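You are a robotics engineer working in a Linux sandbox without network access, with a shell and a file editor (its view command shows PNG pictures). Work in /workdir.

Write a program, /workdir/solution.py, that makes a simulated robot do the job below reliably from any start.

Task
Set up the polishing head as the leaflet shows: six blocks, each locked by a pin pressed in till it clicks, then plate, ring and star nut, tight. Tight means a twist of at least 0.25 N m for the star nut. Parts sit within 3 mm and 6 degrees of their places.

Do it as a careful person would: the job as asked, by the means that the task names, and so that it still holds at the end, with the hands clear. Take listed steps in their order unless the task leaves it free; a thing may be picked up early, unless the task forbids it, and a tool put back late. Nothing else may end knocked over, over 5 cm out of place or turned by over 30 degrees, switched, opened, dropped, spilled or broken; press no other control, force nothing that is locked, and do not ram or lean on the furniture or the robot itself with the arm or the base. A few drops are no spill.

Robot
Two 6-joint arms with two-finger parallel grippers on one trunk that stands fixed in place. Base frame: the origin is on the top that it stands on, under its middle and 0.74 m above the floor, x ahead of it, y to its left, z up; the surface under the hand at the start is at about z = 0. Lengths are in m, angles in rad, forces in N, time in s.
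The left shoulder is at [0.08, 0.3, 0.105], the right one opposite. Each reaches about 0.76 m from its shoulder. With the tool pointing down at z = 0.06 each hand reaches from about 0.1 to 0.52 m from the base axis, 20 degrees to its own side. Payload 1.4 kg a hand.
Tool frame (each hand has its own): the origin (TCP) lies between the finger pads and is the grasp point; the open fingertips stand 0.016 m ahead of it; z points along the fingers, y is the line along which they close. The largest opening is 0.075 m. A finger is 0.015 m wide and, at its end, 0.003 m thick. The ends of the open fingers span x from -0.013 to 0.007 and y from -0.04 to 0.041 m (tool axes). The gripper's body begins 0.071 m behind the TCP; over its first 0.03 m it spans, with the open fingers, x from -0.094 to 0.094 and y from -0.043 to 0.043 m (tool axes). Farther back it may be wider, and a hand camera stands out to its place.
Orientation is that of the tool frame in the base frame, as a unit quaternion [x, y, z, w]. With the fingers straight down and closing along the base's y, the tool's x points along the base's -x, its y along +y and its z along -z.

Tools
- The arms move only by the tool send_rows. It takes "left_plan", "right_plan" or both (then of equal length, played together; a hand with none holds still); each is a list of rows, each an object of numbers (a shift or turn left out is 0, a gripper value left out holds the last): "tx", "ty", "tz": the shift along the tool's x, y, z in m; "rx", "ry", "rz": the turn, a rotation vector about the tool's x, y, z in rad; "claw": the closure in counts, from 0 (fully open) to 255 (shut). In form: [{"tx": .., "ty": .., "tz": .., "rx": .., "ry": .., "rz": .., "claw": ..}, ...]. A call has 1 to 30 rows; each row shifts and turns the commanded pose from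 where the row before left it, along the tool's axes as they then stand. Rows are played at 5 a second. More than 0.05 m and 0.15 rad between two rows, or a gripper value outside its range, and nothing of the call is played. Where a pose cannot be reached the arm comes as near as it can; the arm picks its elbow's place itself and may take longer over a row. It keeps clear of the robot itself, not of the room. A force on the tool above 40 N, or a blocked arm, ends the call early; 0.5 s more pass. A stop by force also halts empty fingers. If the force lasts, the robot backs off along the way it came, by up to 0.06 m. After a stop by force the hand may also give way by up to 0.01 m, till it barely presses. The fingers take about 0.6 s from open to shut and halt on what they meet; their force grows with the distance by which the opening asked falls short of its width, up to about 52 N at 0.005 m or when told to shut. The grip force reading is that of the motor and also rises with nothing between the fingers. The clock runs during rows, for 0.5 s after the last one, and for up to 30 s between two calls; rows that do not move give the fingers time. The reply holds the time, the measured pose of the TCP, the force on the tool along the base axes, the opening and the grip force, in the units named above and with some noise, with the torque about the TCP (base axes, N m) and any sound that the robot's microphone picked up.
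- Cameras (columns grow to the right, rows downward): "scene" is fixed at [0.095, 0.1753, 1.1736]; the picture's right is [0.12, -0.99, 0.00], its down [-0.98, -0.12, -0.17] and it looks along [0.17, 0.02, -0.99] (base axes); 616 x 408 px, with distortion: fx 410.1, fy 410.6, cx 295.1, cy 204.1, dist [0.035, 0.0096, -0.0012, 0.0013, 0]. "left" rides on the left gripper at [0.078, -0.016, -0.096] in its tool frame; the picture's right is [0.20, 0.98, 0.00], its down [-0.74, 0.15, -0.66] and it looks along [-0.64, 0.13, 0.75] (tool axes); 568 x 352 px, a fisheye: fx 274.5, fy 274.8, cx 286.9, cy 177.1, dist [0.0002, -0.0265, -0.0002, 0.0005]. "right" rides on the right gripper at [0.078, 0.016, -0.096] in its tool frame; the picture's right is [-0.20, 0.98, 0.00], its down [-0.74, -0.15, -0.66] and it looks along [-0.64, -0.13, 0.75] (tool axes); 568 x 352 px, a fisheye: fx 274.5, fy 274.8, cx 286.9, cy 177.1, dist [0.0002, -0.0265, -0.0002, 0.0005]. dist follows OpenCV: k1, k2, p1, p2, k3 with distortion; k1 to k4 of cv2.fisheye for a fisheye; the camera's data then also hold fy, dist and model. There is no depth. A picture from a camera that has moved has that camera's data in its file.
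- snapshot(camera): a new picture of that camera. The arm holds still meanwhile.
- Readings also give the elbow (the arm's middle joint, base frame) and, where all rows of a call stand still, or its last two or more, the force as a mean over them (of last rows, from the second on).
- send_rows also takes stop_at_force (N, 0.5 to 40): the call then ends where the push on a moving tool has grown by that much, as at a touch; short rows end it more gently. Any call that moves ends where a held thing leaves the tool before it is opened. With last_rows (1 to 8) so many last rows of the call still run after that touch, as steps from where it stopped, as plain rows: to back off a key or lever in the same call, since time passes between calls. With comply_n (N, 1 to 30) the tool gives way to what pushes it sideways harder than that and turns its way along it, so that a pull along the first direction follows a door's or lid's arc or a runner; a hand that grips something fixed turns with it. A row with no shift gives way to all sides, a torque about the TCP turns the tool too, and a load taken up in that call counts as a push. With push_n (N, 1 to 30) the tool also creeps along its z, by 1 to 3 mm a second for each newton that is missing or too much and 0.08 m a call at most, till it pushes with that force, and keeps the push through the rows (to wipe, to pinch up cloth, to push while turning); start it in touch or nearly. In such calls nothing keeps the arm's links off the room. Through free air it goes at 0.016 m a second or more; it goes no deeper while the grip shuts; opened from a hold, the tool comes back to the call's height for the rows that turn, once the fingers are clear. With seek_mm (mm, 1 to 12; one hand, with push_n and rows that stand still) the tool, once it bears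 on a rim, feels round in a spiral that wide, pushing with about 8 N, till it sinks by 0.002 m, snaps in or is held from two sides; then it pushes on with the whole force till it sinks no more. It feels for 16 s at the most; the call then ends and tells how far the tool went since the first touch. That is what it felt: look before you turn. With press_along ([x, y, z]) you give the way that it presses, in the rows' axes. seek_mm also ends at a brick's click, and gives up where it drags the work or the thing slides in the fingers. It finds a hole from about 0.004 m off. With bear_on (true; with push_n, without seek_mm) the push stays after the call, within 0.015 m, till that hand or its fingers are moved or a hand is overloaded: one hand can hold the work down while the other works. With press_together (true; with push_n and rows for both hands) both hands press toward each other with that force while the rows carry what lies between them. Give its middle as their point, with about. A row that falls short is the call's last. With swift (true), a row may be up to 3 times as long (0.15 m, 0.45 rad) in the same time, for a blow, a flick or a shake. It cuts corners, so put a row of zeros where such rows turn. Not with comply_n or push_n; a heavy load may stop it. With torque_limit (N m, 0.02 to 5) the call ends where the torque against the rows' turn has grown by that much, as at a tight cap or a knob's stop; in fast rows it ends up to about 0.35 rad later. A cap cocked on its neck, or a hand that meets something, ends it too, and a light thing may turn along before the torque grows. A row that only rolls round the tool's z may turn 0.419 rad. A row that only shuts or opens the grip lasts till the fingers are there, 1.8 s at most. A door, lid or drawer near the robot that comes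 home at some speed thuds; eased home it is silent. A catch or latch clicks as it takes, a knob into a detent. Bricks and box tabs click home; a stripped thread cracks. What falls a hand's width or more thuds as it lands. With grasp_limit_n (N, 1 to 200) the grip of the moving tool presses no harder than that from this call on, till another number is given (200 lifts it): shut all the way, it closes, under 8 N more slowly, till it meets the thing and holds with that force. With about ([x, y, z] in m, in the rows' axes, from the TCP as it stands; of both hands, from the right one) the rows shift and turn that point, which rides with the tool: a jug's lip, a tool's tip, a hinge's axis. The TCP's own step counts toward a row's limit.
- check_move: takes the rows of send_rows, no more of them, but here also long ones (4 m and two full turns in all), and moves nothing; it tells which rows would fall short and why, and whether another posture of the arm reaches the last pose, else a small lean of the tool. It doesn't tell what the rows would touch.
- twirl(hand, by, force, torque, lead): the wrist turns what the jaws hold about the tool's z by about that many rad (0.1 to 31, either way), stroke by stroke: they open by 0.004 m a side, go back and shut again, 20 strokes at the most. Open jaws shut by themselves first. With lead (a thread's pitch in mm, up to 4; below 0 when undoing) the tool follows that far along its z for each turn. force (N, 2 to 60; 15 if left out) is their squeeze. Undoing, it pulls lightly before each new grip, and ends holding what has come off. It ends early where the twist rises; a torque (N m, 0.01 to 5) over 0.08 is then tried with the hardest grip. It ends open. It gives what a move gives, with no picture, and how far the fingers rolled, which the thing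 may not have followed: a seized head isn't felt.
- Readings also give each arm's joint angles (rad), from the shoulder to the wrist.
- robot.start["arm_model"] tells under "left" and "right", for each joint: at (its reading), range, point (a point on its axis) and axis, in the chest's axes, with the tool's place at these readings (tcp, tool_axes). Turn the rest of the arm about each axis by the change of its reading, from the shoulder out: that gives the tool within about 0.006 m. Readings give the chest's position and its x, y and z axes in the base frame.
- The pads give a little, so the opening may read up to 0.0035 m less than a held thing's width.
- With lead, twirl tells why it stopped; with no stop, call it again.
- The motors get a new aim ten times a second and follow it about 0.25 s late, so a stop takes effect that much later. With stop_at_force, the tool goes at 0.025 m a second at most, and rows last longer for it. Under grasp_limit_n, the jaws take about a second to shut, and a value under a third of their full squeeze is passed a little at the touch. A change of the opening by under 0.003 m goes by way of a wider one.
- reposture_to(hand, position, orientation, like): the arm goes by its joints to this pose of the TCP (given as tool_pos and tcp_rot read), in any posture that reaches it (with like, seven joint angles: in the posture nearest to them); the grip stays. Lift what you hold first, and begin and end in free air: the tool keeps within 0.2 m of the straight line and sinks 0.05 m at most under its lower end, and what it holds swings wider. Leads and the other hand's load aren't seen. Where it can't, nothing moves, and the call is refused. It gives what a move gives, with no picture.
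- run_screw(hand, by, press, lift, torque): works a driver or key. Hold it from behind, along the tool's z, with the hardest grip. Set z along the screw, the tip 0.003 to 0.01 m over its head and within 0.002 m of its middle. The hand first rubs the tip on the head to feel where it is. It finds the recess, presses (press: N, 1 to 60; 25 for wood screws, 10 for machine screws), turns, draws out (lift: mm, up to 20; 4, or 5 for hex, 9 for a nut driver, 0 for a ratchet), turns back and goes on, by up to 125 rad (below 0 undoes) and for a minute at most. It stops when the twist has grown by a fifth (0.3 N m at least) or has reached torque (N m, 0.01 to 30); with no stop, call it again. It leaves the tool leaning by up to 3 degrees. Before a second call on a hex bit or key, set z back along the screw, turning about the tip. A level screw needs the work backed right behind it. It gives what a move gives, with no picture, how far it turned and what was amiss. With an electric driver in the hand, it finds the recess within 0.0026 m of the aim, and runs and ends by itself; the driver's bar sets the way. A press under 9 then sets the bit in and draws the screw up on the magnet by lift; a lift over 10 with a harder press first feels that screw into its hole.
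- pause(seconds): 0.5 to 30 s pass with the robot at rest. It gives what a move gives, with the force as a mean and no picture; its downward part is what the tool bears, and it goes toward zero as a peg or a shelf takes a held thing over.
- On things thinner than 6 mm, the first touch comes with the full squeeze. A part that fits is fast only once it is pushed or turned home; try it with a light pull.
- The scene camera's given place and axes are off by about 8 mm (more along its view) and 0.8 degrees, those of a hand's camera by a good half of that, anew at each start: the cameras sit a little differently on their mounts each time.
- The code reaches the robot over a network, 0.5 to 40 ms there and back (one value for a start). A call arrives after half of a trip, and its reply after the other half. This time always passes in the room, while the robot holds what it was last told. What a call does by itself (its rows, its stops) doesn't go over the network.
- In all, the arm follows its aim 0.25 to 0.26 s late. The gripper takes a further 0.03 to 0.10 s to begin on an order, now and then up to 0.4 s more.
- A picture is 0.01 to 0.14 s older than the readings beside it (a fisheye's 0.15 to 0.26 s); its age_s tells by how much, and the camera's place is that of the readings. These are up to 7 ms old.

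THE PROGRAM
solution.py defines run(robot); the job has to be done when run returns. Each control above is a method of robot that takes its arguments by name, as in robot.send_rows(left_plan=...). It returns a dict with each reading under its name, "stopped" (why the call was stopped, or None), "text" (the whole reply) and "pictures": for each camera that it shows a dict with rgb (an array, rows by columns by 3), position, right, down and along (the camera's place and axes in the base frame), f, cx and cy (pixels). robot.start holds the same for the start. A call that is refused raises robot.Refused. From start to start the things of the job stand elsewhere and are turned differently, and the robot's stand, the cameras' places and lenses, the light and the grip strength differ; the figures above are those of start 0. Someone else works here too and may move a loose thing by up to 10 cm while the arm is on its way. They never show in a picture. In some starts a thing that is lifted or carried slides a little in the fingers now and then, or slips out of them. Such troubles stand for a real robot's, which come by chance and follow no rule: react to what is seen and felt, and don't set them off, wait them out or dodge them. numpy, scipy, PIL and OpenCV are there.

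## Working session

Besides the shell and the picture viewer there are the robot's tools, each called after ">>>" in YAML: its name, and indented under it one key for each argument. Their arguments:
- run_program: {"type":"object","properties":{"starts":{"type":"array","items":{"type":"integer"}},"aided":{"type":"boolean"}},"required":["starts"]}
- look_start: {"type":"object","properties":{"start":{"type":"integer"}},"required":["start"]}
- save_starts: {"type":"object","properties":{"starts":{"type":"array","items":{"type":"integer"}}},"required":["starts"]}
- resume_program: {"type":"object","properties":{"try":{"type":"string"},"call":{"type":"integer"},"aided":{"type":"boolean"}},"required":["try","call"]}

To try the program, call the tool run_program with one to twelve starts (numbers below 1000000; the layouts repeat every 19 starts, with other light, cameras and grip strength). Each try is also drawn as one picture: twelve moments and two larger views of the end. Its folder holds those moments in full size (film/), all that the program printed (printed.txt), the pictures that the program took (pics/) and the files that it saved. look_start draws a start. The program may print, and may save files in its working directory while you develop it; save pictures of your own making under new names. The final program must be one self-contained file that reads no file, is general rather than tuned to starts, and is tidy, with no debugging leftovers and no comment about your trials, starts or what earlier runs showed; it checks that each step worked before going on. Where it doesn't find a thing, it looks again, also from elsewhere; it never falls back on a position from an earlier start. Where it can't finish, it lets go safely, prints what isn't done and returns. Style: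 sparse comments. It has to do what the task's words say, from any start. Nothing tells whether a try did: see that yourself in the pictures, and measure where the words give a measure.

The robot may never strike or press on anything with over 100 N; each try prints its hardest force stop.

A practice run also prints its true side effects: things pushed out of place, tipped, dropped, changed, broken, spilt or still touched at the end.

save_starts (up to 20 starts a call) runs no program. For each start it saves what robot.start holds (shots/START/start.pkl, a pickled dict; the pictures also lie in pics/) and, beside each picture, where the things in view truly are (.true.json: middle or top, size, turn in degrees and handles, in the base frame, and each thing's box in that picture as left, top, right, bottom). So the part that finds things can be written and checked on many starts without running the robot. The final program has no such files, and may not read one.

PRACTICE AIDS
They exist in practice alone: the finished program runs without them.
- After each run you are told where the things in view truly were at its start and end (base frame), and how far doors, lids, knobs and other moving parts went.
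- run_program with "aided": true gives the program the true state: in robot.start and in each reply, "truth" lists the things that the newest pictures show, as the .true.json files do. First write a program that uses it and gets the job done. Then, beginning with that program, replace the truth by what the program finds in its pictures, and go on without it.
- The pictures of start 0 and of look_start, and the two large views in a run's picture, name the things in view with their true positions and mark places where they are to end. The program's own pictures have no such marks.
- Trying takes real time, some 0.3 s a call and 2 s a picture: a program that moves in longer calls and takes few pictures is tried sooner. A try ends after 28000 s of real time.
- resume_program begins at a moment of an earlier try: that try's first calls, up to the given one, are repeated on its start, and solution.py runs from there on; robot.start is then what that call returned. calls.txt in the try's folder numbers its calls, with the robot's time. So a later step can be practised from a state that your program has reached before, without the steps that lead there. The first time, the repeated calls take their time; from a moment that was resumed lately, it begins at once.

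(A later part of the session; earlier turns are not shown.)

```bash
cd /workdir && cat src/d_estimate.py src/e_arm.py
```

```text
# ---------------------------------------------------------------- what is known, and how well

def spread(sideways, height, lean, yaw):
    """Six deviations of a pose from mm and degrees."""
    return np.array([sideways * MM, sideways * MM, height * MM, lean * DEG, lean * DEG, yaw * DEG])


class Estimate:
    """One Kalman filter over the errors of the arms, the cameras and the things."""

    def __init__(self):
        self.P, self.nodes = np.zeros((0, 0)), []

    def add(self, node, deviations):
        node.estimate, node.span = self, slice(len(self.P), len(self.P) + len(deviations))
        self.P = np.pad(self.P, (0, len(deviations)))
        self.nodes.append(node)
        self.loosen(node.span, deviations)

    def loosen(self, span, deviations, keep=1.0):
        """Keeps that share of these errors and adds new ones, given one by one or as the columns of a matrix."""
        errors = np.diag(deviations) if np.ndim(deviations) == 1 else deviations
        self.P[span] *= keep
        self.P[:, span] *= keep
        self.P[span, span] += errors @ errors.T

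    def state(self):
        return self.P.copy(), [dict(vars(node)) for node in self.nodes]

    def restore(self, state):
        self.P = state[0].copy()
        for node, values in zip(self.nodes, state[1]):
            vars(node).update(values)

    def update(self, H, info, pull, certain=True):
        PH = self.P @ H.T
        gain = PH @ np.linalg.inv(np.eye(len(H)) + info @ H @ PH)
        step = gain @ pull
        if certain:
            self.P -= gain @ info @ PH.T
            self.P = (self.P + self.P.T) / 2
        for node in self.nodes:
            node.nudge(step[node.span])


class Body:
    """Something whose pose is estimated, lying on the table or riding on a parent."""

    place, rest = None, STANDING

    def __init__(self, estimate, T, deviations, parent=None, kind=None):
        self.T, self.parent, self.kind = T, parent, kind
        estimate.add(self, deviations)

    @property
    def fallen(self):
        return lean_of(self.rest) > 20 * DEG

    @property
    def lying(self):
        return lean_of(self.rest) > 70 * DEG

    @property
    def pose(self):
        return self.T if self.parent is None else self.parent.pose @ self.T

    @property
    def pieces(self):
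        return finger_pieces(round(self.parent.width, 4)) if self.kind == 'fingers' else SHAPES[self.kind]

    def carried(self):
        if self.parent is None:
            return np.zeros((6, len(self.estimate.P)))
        return adjoint(inv(self.T)) @ self.parent.jacobian()

    def jacobian(self):
        J = self.carried()
        J[:, self.span] += np.eye(6)
        return J

    def nudge(self, step):
        self.T = self.T @ twist(step)

    def loosen(self, deviations, keep=1.0):
        self.estimate.loosen(self.span, adjoint(inv(self.rest)) * deviations, keep)

    def put(self, T, deviations, parent=None):
        self.T, self.parent = T, parent
        self.loosen(deviations, keep=0.0)

    def attach(self, parent):
        pose, J, A = self.pose, self.jacobian(), np.eye(len(self.estimate.P))
        self.T, self.parent = pose if parent is None else inv(parent.pose) @ pose, parent
        A[self.span] = J - self.carried()
        self.estimate.P = A @ self.estimate.P @ A.T
# ---------------------------------------------------------------- the arms

OPEN = 0.075
FRICTION = np.array([[-0.28, -0.83, -1.0, -0.75, -0.65, -0.58], [0.28, 0.68, 0.72, 0.62, 0.6, 0.58]]) * DEG
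BACKLASH = np.array([0.12, 0.1, 0.1, 0.08, 0.08, 0.06]) * DEG
WEIGHT = {'block': 1.5, 'pin': 0.3, 'plate': 3.0, 'ring': 0.6, 'nut': 0.3}
STIFFNESS = np.array([80.0, 80.0, 80.0, 10.0, 10.0, 10.0])
SHOULDER = np.eye(6)[1]
GEAR_GIVE = 0.06
LOCAL_ERROR, LOCAL_RANGE = 0.25 * DEG, 40 * DEG


class Trouble(Exception):
    """A step could not be done as planned."""


class Blocked(Trouble):
    """The robot did not play a move to its end."""


class Arm:
    """Moves in the joints' own readings. The true joints differ by offsets, sag and a local error, all estimated."""

    def __init__(self, robot, estimate, hand):
        self.robot, self.hand = robot, hand
        self.errors = np.r_[np.zeros(6), np.zeros(4), np.zeros(6)]
        estimate.add(self, np.r_[np.full(6, 2.2 * DEG), np.full(4, 0.03), np.full(6, LOCAL_ERROR)])
        self.q, self.snapped = None, False
        self.read(robot.start)
        self.command, self.aim, self.bearing = self.q, fk(self.q, hand), np.zeros(6)
        self.drag, self.held, self.grip, self.found_at = np.zeros((2, 6)), None, None, None
        reading = frame(Rotation.from_quat(robot.start[hand + '_tcp_rot']).as_matrix(), robot.start[hand + '_tool_pos'])
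        mount = inv(reading) @ View(robot.start['pictures'][hand]).given
        self.camera = Body(estimate, mount, spread(4, 4, 0.4, 0.4), self)
        self.fingers = Body(estimate, np.eye(4), np.zeros(6), self, 'fingers')

    def read(self, reply):
        a, s = reply[self.hand + '_joint angles'], SIDE[self.hand]
        q = np.array([-s * a[0], a[1], a[3], a[4], s * (a[5] - np.pi / 2), s * a[6]])
        if self.q is not None:
            self.stray(np.exp(-np.linalg.norm(q - self.q) / LOCAL_RANGE))
        self.q, self.reply = q, reply
        self.width = reply[self.hand + '_grip_width']
        self.force = np.array(reply.get(self.hand + '_mean force', reply[self.hand + '_ft_force']))

    def stray(self, keep):
        """Keeps that share of the local error and allows for a new one."""
        self.errors = np.r_[self.errors[:10], keep * self.errors[10:]]
        self.estimate.loosen(slice(self.span.stop - 6, self.span.stop), np.full(6, LOCAL_ERROR * np.sqrt(1 - keep ** 2)), keep)

    def error_terms(self, q):
        _, lift, elbow, wrist, sway, _ = np.moveaxis(q, -1, 0)
        forearm = np.sin(lift + elbow - ELBOW_BEND) - 1
        terms = np.broadcast_to(np.c_[np.eye(6), np.zeros((6, 4)), np.eye(6)], q.shape + (16,)).copy()
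        for k, sag in enumerate(((np.sin(lift) + forearm) / 2, forearm, -np.sin(lift + elbow + wrist), np.sin(sway))):
            terms[..., 1 + k, 6 + k] = sag
        return terms

    def true_joints(self, q):
        return q + self.error_terms(q) @ self.errors

    def slack(self, q, lag):
        """What the gears give under the torque that lag and gravity put on them."""
        q = self.true_joints(q)
        gravity = np.array([0, -0.055, -0.05, 0.185 * np.sin(q[1:4].sum() - np.pi), 0.113 * np.sin(q[4]), 0])
        return GEAR_GIVE * lag + BACKLASH * (np.tanh((lag + gravity) / (0.15 * DEG)) + [0, 1, 1, 0, 0, 0])

    @property
    def links(self):
        return self.q - self.slack(self.q, self.command - self.q)

    @property
    def pose(self):
        return fk(self.true_joints(self.links), self.hand)

    @property
    def dropped(self):
        return self.held is not None and self.width < self.grip.width / 2

    def jacobian(self):
        J = np.zeros((6, len(self.estimate.P)))
        J[:, self.span] = joint_twists(self.true_joints(self.q), self.hand) @ self.error_terms(self.q)
        return J

    def nudge(self, step):
        self.errors = self.errors + step

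    def joints_for(self, T):
        """The joint readings at which the tool truly has this pose."""
        q = ik(T, self.hand)
        return q - self.error_terms(q) @ self.errors

    def outline(self, width=None):
        """Points all over the hand and what it holds."""
        points = hand_points(self.hand, round(width or self.width, 3))
        return np.vstack([points, apply(self.held.T, load_points(self.held.kind))]) if self.held else points

    def call(self, name, **arguments):
        try:
            reply = getattr(self.robot, name)(**arguments)
        except self.robot.Refused as refusal:
            raise Blocked(f'the {self.hand} arm refused: {refusal}')
        self.read(reply)
        self.snapped |= any('heard' in line and ('snap' in line or 'click' in line) for line in reply['text'].splitlines())
        return reply

    def rows(self, commands):
        rows = []
        for q in commands:
            start, T = self.aim, fk(q, self.hand)
            step = untwist(inv(start) @ T)
            n = int(max(np.linalg.norm(step[:3]) / 0.048, np.linalg.norm(step[3:]) / 0.145)) + 1
            for k in range(1, n + 1):
                step = untwist(inv(self.aim) @ between(start, T, k / n)).round(4)
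                self.aim = self.aim @ twist(step)
                rows.append(dict(zip(('tx', 'ty', 'tz', 'rx', 'ry', 'rz'), step.tolist())))
        return rows

    def play(self, commands, check=False, **stops):
        rows = self.rows(commands)
        self.command = commands[-1]
        for first in range(0, len(rows), 30):
            plan = {self.hand + '_plan': rows[first:first + 30]}
            if check and 'fall short' in self.robot.check_move(**plan)['text']:
                self.resume()
                raise Blocked(f'the {self.hand} arm cannot go that way')
            reply = self.call('send_rows', **plan, **stops)
            if reply['stopped'] or 'out of reach' in reply['text']:
                self.resume()
                if self.dropped:
                    raise Trouble(f'the {self.held.kind} has slipped from the fingers')
                if stops:
                    break
                raise Blocked(f'the {self.hand} arm was stopped')
        return reply

    def resume(self):
        """Sets the command, unknown after a stop, to where the arm is."""
        self.aim = T = fk(self.q, self.hand)
        self.command, self.bearing = self.q, np.zeros(6)
        with contextlib.suppress(Blocked):
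            self.call('reposture_to', hand=self.hand, position=T[:3, 3].tolist(), like=list(self.reply[self.hand + '_joint angles']),
                      orientation=Rotation.from_matrix(T[:3, :3]).as_quat().tolist())

    def band(self, q):
        """How far each joint trails its command, either way. The shoulder's friction grows with its load."""
        return np.sort(FRICTION * [1, 1 + np.sin(q[1]), 1, 1, 1, 1] + self.drag, 0)

    def follow(self, path, push=None, rest=3, **options):
        """Plays a joint path with commands that run ahead by what friction holds back.

        push: the further lead that exerts a force at the end. Without it the way is free and the friction is learned."""
        start, last = self.q, self.links
        lead, commands, run = self.command - self.q - self.bearing, [], np.zeros(6)
        self.drag *= np.exp(-(np.linalg.norm(path[-1] - start) / LOCAL_RANGE) ** 2)
        bearing = np.zeros(6) if push is None else push.copy()
        if self.held:
            bearing += self.bear(WEIGHT[self.held.kind] * UP, self.held.T[:3, 3], path[-1])
        for q, extra in zip(path, np.linspace(self.bearing, bearing, len(path) + 1)[1:]):
            lead = np.clip(lead + 10 * (q - last), *self.band(q))
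            run = np.where(run * (q - last) >= 0, run, 0) + q - last
            commands.append(np.clip(q + lead + extra + self.slack(q, lead + extra), LOW + 0.004, HIGH - 0.004))
            last = q
        self.bearing = bearing
        reply = self.play(commands + commands[-1:] * rest, **options)
        if push is None and rest > 1:
            side = np.array([[-1], [1]])
            slid = (side * run > 0.25 * DEG) & (abs(self.q - start) > 0.15 * DEG)
            error = slid * np.clip(self.command - self.q - bearing - self.band(last), -1.5 * DEG, 1.5 * DEG)
            self.drag = np.clip(self.drag + 0.5 * error, -1.5 * DEG, 1.5 * DEG)
        return reply

    def bear(self, force, point, q=None):
        """The lead of the command at which a point of the tool exerts this force."""
        return self.motion(point, q)[:3].T @ force / STIFFNESS

    def line(self, T, step=0.012, start=None):
        start = self.pose if start is None else start
        size = untwist(inv(start) @ T)
        n = int(max(np.linalg.norm(size[:3]) / step, np.linalg.norm(size[3:]) / (5 * step))) + 1
        path = self.joints_for(np.array([between(start, T, k / n) for k in range(1, n + 1)]))
        if np.isnan(path).any():
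            raise Trouble(f'the {self.hand} arm cannot reach that far')
        return list(path)

    def glide(self, T, step=0.012, push=None, rest=3, **options):
        return self.follow(self.line(T, step), push, rest, **options)

    def miss(self, T, point=np.zeros(3)):
        """What is left to go for a point of the tool, and the turn that is left, in the base frame."""
        pose = self.pose
        return np.r_[apply(T, point) - apply(pose, point), rotvec(T[:3, :3] @ pose[:3, :3].T)]

    def motion(self, point, q=None):
        """How a point of the tool shifts and turns in the base frame for each joint's turn."""
        q = self.true_joints(self.q if q is None else q)
        return np.kron(np.eye(2), fk(q, self.hand)[:3, :3]) @ adjoint(shift(*-point)) @ joint_twists(q, self.hand)

    def settle(self, T, tolerance, point=np.zeros(3), tries=4):
        """Works off what friction left. Shoulder and elbow move by jerks, so the wrist does the fine part."""
        for _ in range(tries):
            miss = self.miss(T, point)
            if np.linalg.norm(miss / tolerance) < 1.3:
                return True
            A, b = self.motion(point) / tolerance[:, None], miss / tolerance
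            for free in ([0, 3, 4, 5], [0, 1, 3, 4, 5], [0, 1, 2, 3, 4, 5]):
                step = np.zeros(6)
                step[free] = np.linalg.solve(A[:, free].T @ A[:, free] + np.eye(len(free)) / (1.5 * DEG) ** 2, A[:, free].T @ b)
                if np.linalg.norm(A @ step - b) < 0.8:
                    break
            self.follow([self.links + step])
        return np.linalg.norm(self.miss(T, point) / tolerance) < 1.3

    def arc(self, point):
        """The way that a point of the tool goes for each metre that the shoulder alone lowers it."""
        way = self.motion(point)[:3, 1]
        return way / -way[2]

    def sink(self, point, depth, force):
        """Lowers a point and bears down on it by the shoulder alone, so that no other joint's friction leads it astray."""
        turn = SHOULDER * -depth / self.motion(point)[2, 1]
        self.follow(list(np.linspace(self.links, self.links + turn, 4)[1:]), SHOULDER * self.bear(-force * UP, point), 2)

    def claw(self, width):
        self.call('send_rows', **{self.hand + '_plan': [{'claw': round(255 * (1 - np.clip(width / OPEN, 0, 1)))}, {}]})
```

```bash
cd /workdir && cat src/f_scene.py src/h_find.py
```

```text
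# ---------------------------------------------------------------- keeping track of the things

ON_TABLE = {'head': spread(10, 1, 0.15, 6), 'block': spread(10, 0.3, 0.2, 12), 'pin': spread(10, 0.3, 0.5, 0),
            'plate': spread(10, 0.3, 0.2, 0), 'ring': spread(10, 0.3, 0.2, 0), 'nut': spread(10, 0.3, 0.2, 15),
            'holder': spread(12, 0.3, 0.2, 10), 'fallen': spread(10, 0.3, 0.7, 15)}
EDGE_BIAS = 0.15


@functools.cache
def box_of(kind):
    return np.min([piece.low for piece in SHAPES[kind]], 0), np.max([piece.high for piece in SHAPES[kind]], 0)


@functools.cache
def bounds(kind):
    centre = np.mean(box_of(kind), 0)[:, 0]
    return centre, max(np.linalg.norm(piece.points - centre, axis=1).max() for piece in SHAPES[kind])


class Scene:
    def __init__(self, robot):
        self.robot, self.estimate = robot, Estimate()
        self.arms = {hand: Arm(robot, self.estimate, hand) for hand in SIDE}
        self.things, self.head, self.lost = [], None, []
        self.probe = Body(self.estimate, np.eye(4), np.zeros(6))

    def add(self, kind, T):
        thing = Body(self.estimate, T, np.zeros(6), kind=kind)
        self.lay(thing, T)
        self.things.append(thing)
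        if kind == 'head':
            self.head = thing
        for pin in self.loose('pin') if kind == 'holder' else []:
            if not pin.fallen and abs(pin.T[2, 3] - self.footing('pin', pin.T[:3, 3])) > 2 * MM:
                self.lay(pin, pin.T)
        return thing

    def lay(self, thing, T):
        """Takes a thing to rest on the table near that pose."""
        rests = [STANDING, LEANING, LYING] if thing.kind == 'pin' else [STANDING]
        thing.rest = min(rests, key=lambda rest: abs(lean_of(rest) - lean_of(T)))
        if thing.fallen:
            thing.put(upright([*T[:2, 3], 0], np.arctan2(T[1, 2], T[0, 2])) @ thing.rest, ON_TABLE['fallen'])
        else:
            thing.put(upright([*T[:2, 3], self.footing(thing.kind, T[:3, 3])], yaw_of(T)), ON_TABLE[thing.kind])

    def forget(self, thing):
        print(f'A {thing.kind} has to be looked for again.')
        self.things.remove(thing)
        self.lost.append(thing.pose[:3, 3])

    def loose(self, kind=None):
        return [thing for thing in self.things if thing.parent is None and thing is not self.head and kind in (None, thing.kind)]

    def lacks(self, kind):
        return sum(thing.kind == kind for thing in self.things) < WANTED[kind]

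    def footing(self, kind, place):
        """How high over the table a thing's frame lies there: a pin may stand in its holder."""
        held = any((abs(apply(inv(holder.T), place)[:2]) < HOLDER_HALF).all() for holder in self.loose('holder'))
        return {'head': DISC_TOP, 'pin': held * PIN_IN_HOLDER}.get(kind, 0.0)

    def in_front(self, camera, thing, Z):
        """Pieces of other things that may hide this one or lie right behind it."""
        back, pieces = inv(camera.pose), []
        centre, radius = bounds(thing.kind) if thing.kind in SHAPES else (np.zeros(3), 0.0)
        centre = apply(Z, centre)
        for other in self.things if radius else []:
            P = back @ other.pose
            middle, size = bounds(other.kind)
            middle = apply(P, middle)
            angle = np.arccos(np.clip(unit(middle) @ unit(centre), -1, 1))
            if other is not thing and angle < 1.3 * (size / np.linalg.norm(middle) + radius / np.linalg.norm(centre)):
                pieces += placed(other.pieces, P)
        if camera.parent and radius:
            pieces += placed(camera.parent.fingers.pieces, inv(camera.T))
        return pieces

    def fit(self, view, camera, thing, start=None):
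        """Fits a thing's outline near where it is expected, or near a start pose in the camera's frame."""
        Z = inv(camera.pose) @ thing.pose
        H = thing.jacobian() - adjoint(inv(Z)) @ camera.jacobian()
        S = H @ self.estimate.P @ H.T + np.diag(spread(0.1, 0.1, 0.05, 0.05) ** 2)
        radius = bounds(thing.kind)[1] if thing.kind in SHAPES else 0.04
        scale = view.f[0] / np.linalg.norm(Z[:3, 3])
        blur = scale * np.sqrt(np.trace(S[:3, :3]) + radius ** 2 * np.trace(S[3:, 3:]) / 2)
        reach = np.clip(1.5 * blur, 3.5, max(3.5, min(0.55 * radius * scale, 36))) if start is None else 5
        reaches = [int(r + 0.5) for r in np.geomspace(reach, 2, int(np.log(reach / 2) / 0.45) + 2)]
        pieces, others = thing.pieces, self.in_front(camera, thing, Z if start is None else start)
        if thing.kind == 'head' and reach > 13:
            start = fit_pose(view, pieces[:2], Z, S, others, [r for r in reaches if r > 9], start).T
            reaches = [12, 8, 5, 3, 2]
        fit = fit_pose(view, pieces, Z, S, others, reaches, start)
        ray = unit(inv(Z)[:3, 3])
        noise = np.diag(spread(0.1, 0.1, 0.1, 0.1) ** 2 * (25 if thing.kind == 'fingers' else 1))
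        noise[:3, :3] += (EDGE_BIAS / scale) ** 2 * (np.eye(3) + np.outer(ray, ray) * (view.f[0] / scale / radius) ** 2)
        soften = np.linalg.inv(np.eye(6) + fit.info @ noise)
        fit.update = H, soften @ fit.info, soften @ (fit.info + np.linalg.inv(S)) @ untwist(inv(Z) @ fit.T)
        fit.moved = np.linalg.norm(rotvec(Z[:3, :3].T @ fit.T[:3, :3])) > 2 * DEG and thing.kind == 'head'
        fit.good = fit.count >= 14 and fit.share > (0.45 if thing.kind == 'head' else 0.6) and fit.strain < 6
        fit.gone = fit.seen >= 14 and (fit.share < 0.45 or fit.strain >= 6)
        return fit

    def measure(self, view, camera, thing, start=None):
        fit = self.fit(view, camera, thing, start)
        if fit.good and fit.moved:
            self.estimate.update(*fit.update, certain=False)
            fit = self.fit(view, camera, thing)
        if fit.good:
            self.estimate.update(*fit.update)
        return fit

    def measure_all(self, view, arm, things):
        """Fits the head first. If the parts on it disagree, doubts the arm, fits them first and keeps what matches more edges."""
        before, outcomes = self.estimate.state(), []
        for order in (things, things[1:] + things[:1]):
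            if outcomes:
                self.estimate.restore(before)
                arm.stray(0.7)
            fits = {thing: self.measure(view, arm.camera, thing) for thing in order}
            outcomes.append((sum(fit.good * fit.count for fit in fits.values()), fits, self.estimate.state()))
            if self.head not in fits or not any(fit.gone for thing, fit in fits.items() if thing.parent is self.head):
                break
        if len(outcomes) > 1: print('   two orders', [o[0] for o in outcomes])  #DEV
        _, fits, state = max(outcomes, key=lambda outcome: outcome[0])
        self.estimate.restore(state)
        return fits

    def picture(self, name):
        return View(self.robot.snapshot(camera=name)['pictures'][name])

    def look(self, arm, view=None):
        """Takes a picture with the hand's camera and refits all that it shows; returns each thing's fit."""
        view = view or self.picture(arm.hand)
        if arm.width > 0.05 and not arm.held and np.trace(self.estimate.P[arm.camera.span, arm.camera.span][:3, :3]) > MM ** 2:
            self.measure(view, arm.camera, arm.fingers)
        if self.head:
            self.head.loosen(spread(0.1, 0, 0, 0.05))
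        if arm.held:
            arm.held.loosen(spread(0.3, 0.3, 0.5, 0.5))
        back, shown = inv(arm.camera.pose), []
        for thing in sorted(self.things, key=lambda t: (t is not self.head, np.linalg.norm(apply(back, t.pose[:3, 3])))):
            centre, radius = bounds(thing.kind)
            centre = apply(back @ thing.pose, centre)
            if np.linalg.norm(centre) < min(0.6, 22 * radius) and unit(centre)[2] > 0.55 - radius / np.linalg.norm(centre):
                shown.append(thing)
        fits = self.measure_all(view, arm, shown)
        if arm.held and fits[arm.held].seen >= 20 and not fits[arm.held].good:
            fits[arm.held] = self.refit_held(view, arm)
        return fits

    def refit_held(self, view, arm):
        """Looks for a thing that has slid or swung in the fingers."""
        thing, starts = arm.held, []
        thing.loosen(spread(3, 3, 6, 6))
        for swing, slide in itertools.product((0, -10, 10, -22, 22), (0, 5, 11)):
            starts.append(inv(arm.camera.T) @ frame(ry(swing * DEG), PAD + slide * MM * UP) @ shift(*-PAD) @ thing.T)
        fit = max((self.fit(view, arm.camera, thing, start) for start in starts), key=lambda fit: fit.good * fit.count)
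        if fit.good:
            self.estimate.update(*fit.update, certain=False)
        return self.measure(view, arm.camera, thing)

    def clearance(self, points, skip=(), far=0.03):
        """Least distance from these points to the things, up to `far`."""
        least, points = far, np.ascontiguousarray(points.T)
        low, high = points.min(1), points.max(1)
        for thing in self.things:
            T, (centre, radius) = thing.pose, bounds(thing.kind)
            centre = apply(T, centre)
            if thing in skip or np.maximum(low - centre, centre - high).max() > radius + least:
                continue
            X = T[:3, :3].T @ (points - T[:3, 3:])
            corners = box_of(thing.kind)
            X = X[:, ((X > corners[0] - least) & (X < corners[1] + least)).all(0)]
            for piece in thing.pieces if X.size else []:
                near = X[:, ((X > piece.low - least) & (X < piece.high + least)).all(0)]
                if near.size and not piece.hole:
                    least = min(least, piece.gap(near.T).min())
        return least
# ---------------------------------------------------------------- finding the things

WANTED = {'head': 1, 'holder': 1, 'block': 6, 'pin': 6, 'plate': 1, 'ring': 1, 'nut': 1}
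# Height and radius of the patch that each kind shows from above (mm), and the turns to try (degrees).
PATCH = {'head': (31, 143, range(0, 60, 10)), 'holder': (14, 78, range(0, 180, 20)), 'block': (38, 32, range(0, 360, 30)),
         'pin': (18, 15, [0]), 'plate': (3, 51, [0]), 'ring': (8, 21, [0]), 'nut': (11, 21, (0, 20, 40))}
LEAST_EDGES = {'head': 100, 'holder': 30, 'block': 36, 'pin': 15, 'plate': 25, 'ring': 15, 'nut': 17}
CELL = 2.5 * MM


def tinted(view, kind):
    """Which pixels have the colour of that kind, judged against the table's."""
    rgb = cv2.GaussianBlur(view.rgb, (0, 0), 0.8)
    plain = rgb[rgb.min(2) > 0.7 * rgb.max(2)]
    level = plain.sum(1)
    r, g, b = np.moveaxis(rgb / np.median(plain[level > 0.6 * np.percentile(level, 85)], 0), 2, 0)
    if kind == 'head':
        return b > 1.45 * r + 0.03
    if kind == 'block':
        return (r > 1.45 * g) & (g < 1.5 * b) & (r > 0.25)
    if kind == 'holder':
        return (r > 1.12 * b) & (g > b) & (g < 1.7 * b) & (r < 1.35 * g) & (g < 0.75)
    if kind == 'nut':
        return (g < 0.55) & (r < 1.25 * b) & (b < 1.6 * r)
    return (g > 1.8 * b) & (r > g) & (r > 0.2)


def unexplained(scene, view, camera):
    """The pixels that show neither the fingers nor a part that is known."""
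    mask, back = np.ones((view.h, view.w), np.uint8), inv(camera.pose)
    for thing in [camera.parent.fingers] + [thing for thing in scene.things if thing.kind not in ('head', 'holder')]:
        for piece in thing.pieces:
            X = apply(back @ thing.pose, piece.points)
            if (unit(X)[:, 2] > 0.1).all():
                cv2.fillConvexPoly(mask, cv2.convexHull(view.project(X).round().astype(np.int32)), 0)
    return cv2.erode(mask, np.ones((3, 3), np.uint8)) > 0


def hints(scene, view, camera, kind):
    """Places on the table at which the picture suggests a thing of that kind, the likeliest first."""
    height, radius = PATCH[kind][0] * MM, PATCH[kind][1] * MM
    eye = camera.pose[:3, 3]
    steps = np.arange(-0.42, 0.42, CELL)
    x, y = np.meshgrid(eye[0] + steps, eye[1] + steps)
    X = apply(inv(camera.pose), np.stack([x, y, np.full_like(x, height)], -1).reshape(-1, 3))
    uv = np.where(view.shows(X, 0)[:, None], view.project(X), -9).reshape(x.shape + (2,)).astype(np.float32)

    def flat(image):
        return cv2.remap(image.astype(np.float32), uv[..., 0], uv[..., 1], cv2.INTER_LINEAR)

    def mean(image, kernel, weights=1.0):
        return cv2.filter2D(image, -1, (weights * kernel / kernel.sum()).astype(np.float32), borderType=cv2.BORDER_CONSTANT)

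    free, n = unexplained(scene, view, camera), int(1.7 * radius / CELL)
    offset = (np.arange(-n, n + 1) + 1j * np.arange(-n, n + 1)[:, None]) * CELL / radius
    if kind == 'plate':
        grey = cv2.GaussianBlur(np.log(flat(view.rgb.sum(2)) + 30), (0, 0), 1.0)
        slope = cv2.Sobel(grey, -1, 1, 0) + 1j * cv2.Sobel(grey, -1, 0, 1)
        slope = slope ** 2 / (abs(slope) ** 2 + 0.1 ** 2) * (cv2.erode(flat(free), np.ones((5, 5))) > 0.9)
        rim, outward = abs(abs(offset) - 1) < 0.05, np.exp(2j * np.angle(offset))
        score = mean(slope.real.copy(), rim, outward.real) + mean(slope.imag.copy(), rim, outward.imag)
    else:
        patch = flat(tinted(view, kind) & free)
        score = mean(patch, abs(offset) < 1) - 0.7 * mean(patch, abs(abs(offset) - 1.5) < 0.2)
    from_arm = np.hypot(x - 0.06, abs(y) - 0.3)
    score[(from_arm < 0.06) | (from_arm > 0.7) | (np.hypot(x, y) < 0.065) | (x < -0.05)] = 0
    if kind != 'head':
        score[np.hypot(x - scene.head.T[0, 3], y - scene.head.T[1, 3]) < DISC_RADIUS] = 0
    for _ in range(WANTED[kind] + 4):
        k = np.unravel_index(score.argmax(), score.shape)
        if score[k] < 0.35:
            return
        yield np.array([x[k], y[k], 0.0])
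        score[np.hypot(x - x[k], y - y[k]) < 1.2 * radius] = 0


def recognise(scene, view, camera, kind, place):
    """The pose in the camera's frame of a thing of that kind near a place, if its outline is there."""
    probe = scene.probe
    probe.kind = kind
    guesses = [[upright(place, turn * DEG) for turn in PATCH[kind][2]]]
    in_reach = min(np.linalg.norm((place - arm_base(hand))[:2]) for hand in SIDE) < 0.53
    if kind == 'pin' and in_reach and not scene.footing(kind, place) and np.linalg.norm(camera.pose[:3, 3] - place) < 0.46:
        guesses.append([upright(place, turn * DEG) @ shift(-0.018 * rest[0, 2]) @ rest
                        for rest in (LEANING, LYING) for turn in range(0, 360, 30)])
    for group in guesses:
        fits = []
        for T in group:
            scene.lay(probe, T)
            probe.loosen(spread(0, 1.5, 0.5, 0))
            fits.append(scene.fit(view, camera, probe))
        fit = max(fits, key=lambda fit: fit.good * fit.count * fit.share)
        scene.tried = fit  #DEV
        share = 0.66 if probe.fallen else {'head': 0.55, 'holder': 0.7}.get(kind, 0.77)
        if fit.good and fit.count >= LEAST_EDGES[kind] and fit.share > share:
            return fit.T


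def search(scene, view, camera, kind):
    """Adds to the scene the missing things of that kind that the picture shows."""
    for place in hints(scene, view, camera, kind) if scene.lacks(kind) else []:
        Z = recognise(scene, view, camera, kind, place)
        if Z is not None:
            T = camera.pose @ Z
            if all(apart(T, thing.pose) > 0.02 for thing in scene.things if thing.kind != 'holder' and kind != 'holder'):
                thing = scene.add(kind, T)
                thing.loosen(spread(30, 0, 0, 0))
                scene.measure(view, camera, thing, Z)
                print('   found', kind, round(lean_of(thing.rest) / DEG), thing.pose[:3, 3], round(yaw_of(thing.pose @ inv(thing.rest)) / DEG), round(scene.tried.share, 2), scene.tried.count)  #DEV
        if not scene.lacks(kind):
            return


def review(scene, arm, sought=None):
    """Takes a picture, strikes off the loose things that are gone and adds those that it newly shows."""
    view = scene.picture(arm.hand)
    fits = scene.look(arm, view)
    for thing, fit in fits.items():
        plain = fit.seen >= 24 and np.linalg.norm((thing.pose - arm.camera.pose)[:3, 3]) < 0.35
        if fit.gone and thing in scene.loose() and (plain or thing is sought):
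            scene.forget(thing)
    for kind in WANTED:
        if kind == 'head' or scene.head:
            search(scene, view, arm.camera, kind)
    return fits
```

```bash
cd /workdir && cat src/g_plan.py src/i_job.py
```

```text
# ---------------------------------------------------------------- grips and ways

PAD = np.array([1.0, 0.0, 9.0]) * MM
TOE = np.array([-38.0, 0.0, 0.0]) * MM
TRAVEL_HEIGHT = 0.112
ANY_TURN = np.array([upright([0, 0, 0], k * 12 * DEG) for k in range(30)])
TURNS = {'block': ANY_TURN[:1], 'nut': ANY_TURN[::5]}
SET_DOWN = {'block': STANDING, 'pin': LEANING}
RELAY_COST, HOPELESS = 8.0, 50.0
ELBOW_FOLDED = 154 * DEG
STROKE, PITCH = 120 * DEG, 1.75 * MM
LEAN = {'pin': 13, 'plate': -9, 'ring': -12, 'nut': 0}


def places(kind):
    """Where the things of a kind belong, in the head's frame."""
    if kind in ('block', 'pin'):
        seat = shift(SLOT_RADIUS) if kind == 'block' else shift(SOCKET_RADIUS, 0, SOCKET_TOP - PEG_LENGTH)
        return [upright([0, 0, 0], k * 60 * DEG) @ seat for k in range(6)]
    return [shift(0, 0, {'plate': 10.2, 'ring': 26.4, 'nut': 37.5}[kind] * MM)]


def toe_down(out, height, angle):
    """A block's pose in its slot, drawn outward and standing on the edge of its narrow end (mm, mm, degrees)."""
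    return shift(out * MM, 0, height * MM) @ frame(ry(-angle * DEG), TOE) @ shift(*-TOE)


def mouth(kind):
    """How far above its place a round part first meets the socket or the stud."""
    return PEG_LENGTH if kind == 'pin' else STUD_TOP - places(kind)[0][2, 3]


def at_mouth(kind, heading, ahead, aside, height, lean=1.0):
    """A round part's pose at the mouth of its place (mm), leaning so that an edge dips in as it slides along the heading."""
    turn = upright([0, 0, 0], heading)
    return shift(0, 0, mouth(kind)) @ turn @ frame(ry(lean * LEAN[kind] * DEG), np.array([ahead, aside, height]) * MM) @ inv(turn)


def screwed(angle):
    """How the nut moves when it is turned clockwise."""
    return upright([0, 0, -PITCH * angle / (2 * np.pi)], -angle)


def approach(kind, at, pose, heading):
    """Two poses through which a thing comes to the place `at`, where it ends turned as `pose`."""
    if kind == 'block':
        return pose @ toe_down(22, 17, 14), pose @ toe_down(0, 2, 12)
    hover = shift(8 * MM * (kind == 'pin'), 0, mouth(kind) + (30 if kind == 'plate' else 14) * MM)
    return at @ hover @ inv(at) @ pose, pose @ at_mouth(kind, heading, -2, 0, -1)


@functools.cache
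def grips(kind, lying=False):
    """Tool poses in a thing's frame, each with the width that it grips. The steepest ones are a last resort."""
    heights, holds, tilts = ([28], [(0, 17.8)], (-88, -72, -60, 64, 76, 88)) if lying else {
        'block': ([38], [(0, 40), (90, 55.4), (180, 40), (270, 55.4)], (-25, -12, 0, 10, 20, 30, 42)),
        'pin': ([24, 29], [(0, 17.8)], (-25, -12, 0, 8, 15, 22, 30, 40)),
        'plate': ([12.5], [(0, 36)], (0, 8, 15, 22, 30, 40)),
        'ring': ([10], [(0, 40)], (-12, 0, 8, 15, 22, 30, 40)),
        'nut': ([10.5], [(0, 37.8)], (0, 8, 15, 22, 30, 40)),
    }[kind]
    return [SimpleNamespace(T=tool([0, 0, height * MM], yaw * DEG, tilt * DEG) @ shift(*-PAD), width=width * MM, lying=lying,
                            cost=0.0 if lying else ((tilt - 8) / 25) ** 2 + 20 * (tilt > 35) + 0.3 * heights.index(height))
            for height in heights for yaw, width in holds for tilt in tilts]


def body_gap(arm, q, width):
    """Room between the hand and the robot's bases, pole and parked arm, both as read and as it truly stands."""
    T = fk(q, arm.hand)
    if min(np.hypot(T[0, 3] - 0.06, abs(T[1, 3]) - 0.3), np.hypot(*T[:2, 3])) > 0.31:
        return 0.1
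    gaps = []
    for pose, slack in ((T, 0.0), (fk(arm.true_joints(q), arm.hand), 0.008)):
        x, y, z = apply(pose, hand_points(arm.hand, round(width, 3))[::2]).T
        gaps.append(slack + np.min([np.hypot(x - 0.06, abs(y) - 0.3) - 0.074 + np.maximum(z - 0.15, 0),
                                    np.hypot(x, y) - np.where(z < 0.07, 0.08, 0.055),
                                    np.hypot(x - 0.095, y + 0.32 * SIDE[arm.hand]) - 0.1 + np.maximum(0.16 - z, 0)]))
    return min(gaps)


def strain(arm, T):
    """How awkward the arm's posture is for tool poses; infinite where it cannot take them."""
    q = arm.joints_for(T)
    room = np.minimum(q - LOW, HIGH - q)
    room[..., 2] = np.minimum(ELBOW_FOLDED - q[..., 2], (q[..., 2] - ELBOW_BEND - 12 * DEG) / 2)
    cost = 3 * np.exp(-room / (6 * DEG)).sum(-1) + 0.15 * q[..., 5] ** 2 + q[..., 4] ** 2
    return np.where(room.min(-1) > 2.5 * DEG, cost, np.inf)


def reachable(arm, T, width):
    return strain(arm, T) < np.inf and body_gap(arm, arm.joints_for(T), width) > 0


def ladder(arm, T, width, height, upright_for=0.02):
    """Poses rising from T. Higher up the tool leans as far as it must to stay in reach."""
    poses, lean = [T], 0.0
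    outward = T[:3, 3] - arm_base(arm.hand)
    axis = unit(np.cross(outward, UP))
    for rise in np.linspace(0, height, int(height / 0.012) + 2)[1:]:
        for change in sorted(np.arange(-9, 9.1, 1.5) * DEG, key=abs) if rise > upright_for else [0.0]:
            pose = frame(rot((lean + change) * axis) @ T[:3, :3], T[:3, 3] + rise * UP)
            if reachable(arm, pose, width):
                poses.append(pose)
                lean += change
                break
        else:
            return None
    return poses


class Planner:
    def __init__(self, scene):
        self.scene, self.barred = scene, []

    def way_up(self, arm, thing, T, hold, width, loaded):
        way = ladder(arm, T, width, max(0.03, TRAVEL_HEIGHT - (T @ inv(hold))[2, 3]))
        moving = hand_points(arm.hand, width)
        if loaded:
            moving = np.vstack([moving, apply(inv(hold), load_points(thing.kind))])
        if way and self.scene.clearance(np.vstack([apply(P, moving) for P in way[1:]]), [thing, self.scene.head], MM) > 0.5 * MM:
            return way

    def stance(self, arm, thing, at, hold, width, entering=False, near=None, rough=False):
        """The best tool pose for a thing at a pose, held as `hold` says. Unless rough, with a clear way in and out."""
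        if np.linalg.norm(at[:2, 3] - arm_base(arm.hand)[:2]) > 0.66:
            return None
        kind, width, options, best = thing.kind, round(min(width, OPEN), 3), [], None
        poses = at @ (ANY_TURN if entering and kind == 'nut' else TURNS.get(kind, ANY_TURN))
        for quarter in range(4 if entering and LEAN.get(kind) else 1):
            heading = np.arctan2(-hold[1, 0], -hold[0, 0]) + quarter * np.pi / 2
            tools = np.stack([poses, *(approach(kind, at, poses, heading) if entering else ())], 1) @ hold
            costs = strain(arm, tools).max(1) + 0.8 * (quarter % 2) + 8 * tools[:, 0, 2, 1] ** 2
            if kind == 'nut' and (entering or thing.place is not None):
                costs = np.max([costs] + [strain(arm, poses @ screwed(share * STROKE) @ hold) for share in (0.25, 0.5, 0.75, 1)], 0)
            if near is not None:
                costs += 3 * np.arccos(np.clip(((tools[:, 0, :3, :3] * near[:3, :3]).sum((1, 2)) - 1) / 2, -1, 1))
            options += zip(costs, poses, tools, itertools.repeat(heading))
        for cost, pose, tools, heading in sorted(options, key=lambda option: option[0]):
            limit, T = best.cost - (0.6 if rough else 0.1) if best else np.inf, tools[0]
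            if cost >= limit:
                break
            if any(arm is other and np.linalg.norm(untwist(inv(T) @ P) / spread(15, 15, 6, 12)) < 1 for other, P in self.barred):
                continue
            X = np.vstack([apply(P, hand_points(arm.hand, width)) for P in tools[::2]])
            gap = self.scene.clearance(X, [thing], 0.012)
            cost += 6 * np.exp(-gap / (2.5 * MM))
            if gap < 0.5 * MM or X[:, 2].min() < MM or cost >= limit or not all(reachable(arm, P, width) for P in tools):
                continue
            if entering:
                sight = np.linspace((tools[-1] @ inv(hold))[:3, 3] + 0.01 * UP, (tools[-1] @ arm.camera.T)[:3, 3], 14)
                cost += 1.0 * (self.scene.clearance(sight, [thing, self.scene.head], MM) < 0)
            way = cost < limit and (rough or self.way_up(arm, thing, T, hold, width, not entering))
            if way and entering and not rough:
                way = self.way_up(arm, thing, tools[1], hold, width, True)
            if way:
                best = SimpleNamespace(cost=cost, T=T, pose=pose, heading=heading, way=way, gap=gap, width=width)
        return best

    def taking(self, arm, thing, grip, at=None, near=None, rough=False):
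        options = []
        for play, extra in ((0.026, 0.0), (0.012, 1.0)):
            found = self.stance(arm, thing, thing.pose if at is None else at, grip.T, grip.width + play, False, near, rough)
            if found:
                found.cost += extra
                options.append(found)
                if found.gap > 5 * MM:
                    break
        return min(options, key=lambda found: found.cost, default=None)

    def fitting(self, arm, thing, place, hold, width, near=None, rough=False):
        return self.stance(arm, thing, self.scene.head.pose @ places(thing.kind)[place], hold, width + 0.007, True, near, rough)

    def next_move(self, kind):
        """The thing to move next, its arm and grip, and its goal: a place on the head or a spot on the way there.

        The free places are shared out among all the things first. Rough costs are checked only where they matter."""
        things = [thing for thing in self.scene.things if thing.kind == kind and thing.place is None]
        if not things:
            return None
        taken = [thing.place for thing in self.scene.things if thing.kind == kind]
        free = [k for k in range(len(places(kind))) if k not in taken]
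        hands = [(arm, grip) for arm in self.scene.arms.values()
                 for lying in {False} | {thing.lying for thing in things} for grip in grips(kind, lying)]

        @functools.cache
        def cost(taking, index, k, rough):
            arm, grip = hands[k]
            if taking:
                found = grip.lying == things[index].lying and self.taking(arm, things[index], grip, rough=rough)
            else:
                found = not grip.lying and self.fitting(arm, things[0], free[index], grip.T, grip.width, rough=rough)
            return found.cost + grip.cost / 2 if found else np.inf

        take = np.array([[cost(True, i, k, True) for k in range(len(hands))] for i in range(len(things))])
        fit = np.array([[cost(False, j, k, True) for k in range(len(hands))] for j in range(len(free))])
        relay_cost = np.full((len(take), len(fit)), RELAY_COST)
        while True:
            direct = take[:, None] + fit
            relayed = take.min(1)[:, None] + fit.min(1) + relay_cost
            total = np.minimum(direct.min(2), relayed)
            shares = linear_sum_assignment(np.minimum(total, HOPELESS + np.minimum(fit.min(1), HOPELESS)))
            pairs = [pair for pair in zip(*shares) if total[pair] < np.inf]
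            if not pairs:
                return None
            i, j = min(pairs, key=lambda pair: (not things[pair[0]].fallen, relayed[pair] < direct[pair].min(), -fit[pair[1]].min()))
            if relayed[i, j] < direct[i, j].min():
                givers, takers = ([k for k in np.argsort(row)[:5] if row[k] < row.min() + 2] for row in (take[i], fit[j]))
                take[i, givers], fit[j, takers] = [cost(True, i, k, False) for k in givers], [cost(False, j, k, False) for k in takers]
                if take[i, givers].sum() + fit[j, takers].sum() < np.inf:
                    move = self.relay(things[i], [hands[k] for k in givers], [hands[k] for k in takers])
                    if move:
                        return move
                    relay_cost[i, j] = np.inf
            else:
                k = direct[i, j].argmin()
                take[i, k], fit[j, k] = cost(True, i, k, False), cost(False, j, k, False)
                if take[i, k] + fit[j, k] < direct[i, j, k] + 0.3:
                    return SimpleNamespace(thing=things[i], arm=hands[k][0], grip=hands[k][1], place=free[j], spot=None)

    def free_spots(self, thing):
        radius = np.linalg.norm(apply(SET_DOWN.get(thing.kind, STANDING), load_points(thing.kind))[:, :2], axis=1).max()
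        disc = turned([(0, 6), (radius / MM / 2, 6), (radius / MM, 6), (radius / MM, 25)], 12)
        for x, y in itertools.product(np.arange(0.1, 0.5, 0.02), np.arange(-0.5, 0.6, 0.02)):
            room = min(np.hypot(x, y) - 0.09, np.hypot(x - 0.06, abs(y) - 0.3) - 0.13, np.hypot(*self.scene.head.pose[:2, 3] - [x, y]) - DISC_RADIUS) - radius
            if room > 0.012:
                room = min(room, self.scene.clearance(disc + [x, y, 0], [thing], 0.035))
                if room > 0.012:
                    yield np.array([x, y, 0.0]), 3 * np.exp(-(room - 0.012) / 0.008)

    def relay(self, thing, givers, takers):
        """A spot on the table where one of the first grips can leave the thing for one of the second."""
        oblong = thing.kind in SET_DOWN

        def rough(hands, at):
            def turns(arm):
                outward = at[:3, 3] - arm_base(arm.hand)
                return [0.0, np.pi][:1 + (thing.kind == 'pin')] if oblong else np.arctan2(outward[1], outward[0]) + np.array([0, -1.4, 1.4])
            return min(strain(arm, np.array([at @ upright([0, 0, 0], turn) @ grip.T for turn in turns(arm)])).min() for arm, grip in hands)

        spots = []
        for p, cost in self.free_spots(thing):
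            reach = [min(np.linalg.norm(p[:2] - arm_base(arm.hand)[:2]) for arm, _ in hands) for hands in (givers, takers)]
            if max(reach) < 0.58:
                spots.append((cost + sum(((r - 0.33) / 0.12) ** 2 for r in reach) + np.linalg.norm(p - thing.pose[:3, 3]), cost, p))
        options = []
        for _, cost, p in sorted(spots, key=lambda spot: spot[0])[:25 if oblong else 80]:
            for yaw in np.arange(12) * 30 * DEG if oblong else [0.0]:
                at = upright(p, yaw) @ SET_DOWN.get(thing.kind, STANDING)
                options.append((cost + rough(givers, at) + rough(takers, at), cost, at))
        best = None
        for estimate, cost, at in sorted(options, key=lambda option: option[0])[:12]:
            if estimate >= (best.cost if best else np.inf):
                break
            give, take = ([(found.cost, arm, grip) for arm, grip in hands for found in [self.taking(arm, thing, grip, at)] if found]
                          for hands in (givers, takers))
            if give and take:
                first, arm, grip = min(give, key=lambda option: option[0])
                cost += first + min(option[0] for option in take)
                if cost < (best.cost if best else np.inf):
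                    best = SimpleNamespace(thing=thing, arm=arm, grip=grip, place=None, spot=at, cost=cost)
        return best

    def route(self, arm, start, goal):
        """A joint path that keeps the hand and its load clear of everything: direct, higher up, or by way of the front."""
        def gap(q):
            X = apply(fk(arm.true_joints(q), arm.hand), moving)
            return min(self.scene.clearance(X, [arm.held], 0.015), X[:, 2].min(), body_gap(arm, q, arm.width) + 0.012)

        moving = arm.outline()
        least = min(0.012, gap(start), gap(goal)) - 1e-6
        for pan in (np.pi, 0.8, 0.4):
            ends = [np.r_[np.clip(q[0], -pan, pan), q[1:]] for q in (start, goal)]
            detours = [[]] + [[np.r_[q[0], lift, elbow, np.pi - lift - elbow - 0.3, q[4:]] for q in via]
                              for via in ([sum(ends) / 2], ends) for lift, elbow in ((0.15, 1.5), (0.0, 1.35))]
            for detour in detours:
                corners, path = [start, ends[0], *detour, ends[1], goal], []
                for a, b in zip(corners, corners[1:]):
                    n = int(np.max(abs(b - a) / [0.07, 0.07, 0.08, 0.09, 0.09, 0.11])) + 2 * (a != b).any()
                    path += [a + (b - a) * (1 - np.cos(angle)) / 2 for angle in np.linspace(0, np.pi, n + 1)[1:]]
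                if all(gap(q) >= least for q in path):
                    return path or [goal]
        raise Trouble(f'no clear way for the {arm.hand} arm')
# ---------------------------------------------------------------- handling

PARK = np.array([30, 8, 60, 80, 0, 0]) * DEG
GRIP_TOLERANCE = spread(1.2, 1.5, 2, 2)
IN_HAND = spread(1.5, 1, 3, 3)


def mirrored(q, hand):
    return q * [SIDE[hand], 1, 1, 1, SIDE[hand], SIDE[hand]]


class Hands:
    """Carrying, taking and letting go."""

    def __init__(self, scene):
        self.scene, self.planner, self.busy = scene, Planner(scene), set(scene.arms.values())
        self.tried = None

    def rise(self, arm, straight):
        """Joint path up to the height at which the hand travels: straight if it can be, else by the shoulder alone."""
        lowest = apply(arm.pose, arm.outline())[:, 2].min()
        if lowest > TRAVEL_HEIGHT - 0.01:
            return []
        for upright_for in (0.02, 0.008, -1.0) if straight else ():
            way = ladder(arm, arm.pose, arm.width, TRAVEL_HEIGHT - lowest, upright_for)
            if way:
                return [arm.joints_for(T) for T in way[1:]]
        return list(np.linspace(arm.q, arm.q - 0.3 * SHOULDER, 8)[1:])

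    def go(self, arm, goal=None, straight=True):
        """Lifts the hand clear and, with a goal, takes it to these joint angles."""
        path = self.rise(arm, straight)
        if goal is not None:
            path += path[-1:] + self.planner.route(arm, path[-1] if path else arm.q, goal)
        try:
            if path:
                arm.follow(path, check=True)
        except Blocked:
            if not straight:
                raise
            self.go(arm, goal, False)

    def park(self, arm):
        if arm in self.busy:
            self.go(arm, mirrored(PARK, arm.hand))
            self.busy.discard(arm)

    def move(self, arm, goal):
        for other in self.scene.arms.values():
            if other is not arm:
                self.park(other)
        self.busy.add(arm)
        self.go(arm, goal)

    def travel(self, arm, T):
        self.move(arm, arm.joints_for(T))

    def descend(self, arm, way, height):
        """Follows a way down to that height over its lower end. A halt on the way shows how far the arm sags there."""
        for stop in way[0][2, 3] + height + np.array([0.02, 0.0]):
            k = next((k for k, T in enumerate(way) if T[2, 3] > stop + MM), len(way) - 1)
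            goal = between(way[k - 1], way[k], min(1.0, (stop - way[k - 1][2, 3]) / (way[k][2, 3] - way[k - 1][2, 3])))
            poses = [T for T in way[:k - 1:-1] if T[2, 3] < arm.pose[2, 3] + 5 * MM] + [goal]
            arm.follow(arm.line(poses[0], 0.015) + [arm.joints_for(T) for T in poses[1:]], check=True)

    def outlook(self, arm, way, point):
        """A pose at or beside the top of a way from which the camera has a point well in view."""
        def cost(T):
            x, y, z = apply(inv(T @ arm.camera.T), point)
            return max(0.0, abs(np.arctan2(y, z)) - 24 * DEG) * 30 + 20 * apart(T, way[-1]) + (0 if reachable(arm, T, arm.width) else np.inf)
        back = unit(way[-1][:3, 0] * [1, 1, 0])
        return min((shift(*distance * back) @ way[-1] for distance in np.arange(6) * 0.02), key=cost)

    def sight(self, arm, thing):
        """Whether a new picture shows the thing well."""
        fit = review(self.scene, arm, thing).get(thing)
        if thing not in self.scene.things:
            raise Trouble(f'the {thing.kind} has been moved')
        return bool(fit and fit.good)

    def take(self, arm, thing, grip):
        def plan(near=None):
            found = self.planner.taking(arm, thing, grip, near=near)
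            if found is None:
                raise Trouble(f'no room to grip the {thing.kind}')
            return found

        stance, seen = plan(), False
        self.tried = arm, stance.T
        self.travel(arm, self.outlook(arm, stance.way, thing.pose[:3, 3]))
        for height in (0.028, 0.0):
            seen |= self.sight(arm, thing)
            stance = plan(stance.T)
            if abs(arm.width - stance.width) > 5 * MM:
                arm.claw(stance.width)
            if height:
                self.descend(arm, stance.way, height)
        if not seen:
            raise Trouble(f'the {thing.kind} cannot be seen well enough')
        arm.settle(shift(0, 0, 0.025) @ stance.T, spread(1.5, 5, 2, 2), PAD)
        arm.glide(stance.T, 0.007)
        arm.settle(stance.T, GRIP_TOLERANCE, PAD)
        print('   grip miss', vec(arm.miss(stance.T, PAD)), 'gap', round(stance.gap / MM, 1))  #DEV
        self.grasp(arm, thing, grip)

    def grasp(self, arm, thing, grip):
        opening = arm.width
        arm.claw(0)
        print('   width', arm.width)  #DEV
        if not -4.5 * MM < arm.width - grip.width < 4.5 * MM:
            arm.claw(opening)
            raise Trouble(f'the {thing.kind} was not gripped as planned')
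        arm.held, arm.grip, arm.found_at, thing.rest = thing, grip, thing.pose, STANDING
        thing.attach(arm)
        thing.loosen(IN_HAND)

    def bring(self, arm, place):
        """Carries the held thing to the start of its way into a place; returns its end pose on the head and the heading."""
        thing, stance = arm.held, None
        for arrived in (False, True):
            stance = self.planner.fitting(arm, thing, place, inv(thing.T), arm.width, stance and stance.T)
            if stance is None:
                raise Trouble(f'the {thing.kind} cannot be fitted as it is held')
            self.tried = arm, stance.T
            if not arrived:
                self.travel(arm, stance.way[-1])
                if not self.sight(arm, thing):
                    raise Trouble(f'the {thing.kind} cannot be seen well in the hand')
        self.descend(arm, stance.way, 0.0)
        return inv(self.scene.head.pose) @ stance.pose, stance.heading

    def set_down(self, arm, spot):
        thing = arm.held
        for play in (0.026, 0.012):
            stance = self.planner.stance(arm, thing, spot, inv(thing.T), arm.width + play)
            if stance:
                break
        else:
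            raise Trouble(f'the {thing.kind} cannot be set down as it is held')
        self.travel(arm, stance.way[-1])
        self.sight(arm, thing)
        self.descend(arm, stance.way, 0.008)
        arm.settle(shift(0, 0, 0.006) @ stance.pose @ inv(thing.T), spread(3, 3, 1.5, 6), thing.T[:3, 3])
        arm.glide(shift(0, 0, -MM) @ stance.pose @ inv(thing.T), 0.003, arm.bear(-3 * UP, thing.T[:3, 3]))
        self.let_go(arm, play=play - 3 * MM)
        self.scene.lay(thing, thing.pose)

    def let_go(self, arm, parent=None, play=0.009):
        thing, arm.held = arm.held, None
        arm.follow([arm.links], np.zeros(6), 0)
        thing.attach(parent)
        thing.loosen(spread(0.7, 0.7, 1.5, 1))
        arm.claw(arm.width + play)
```

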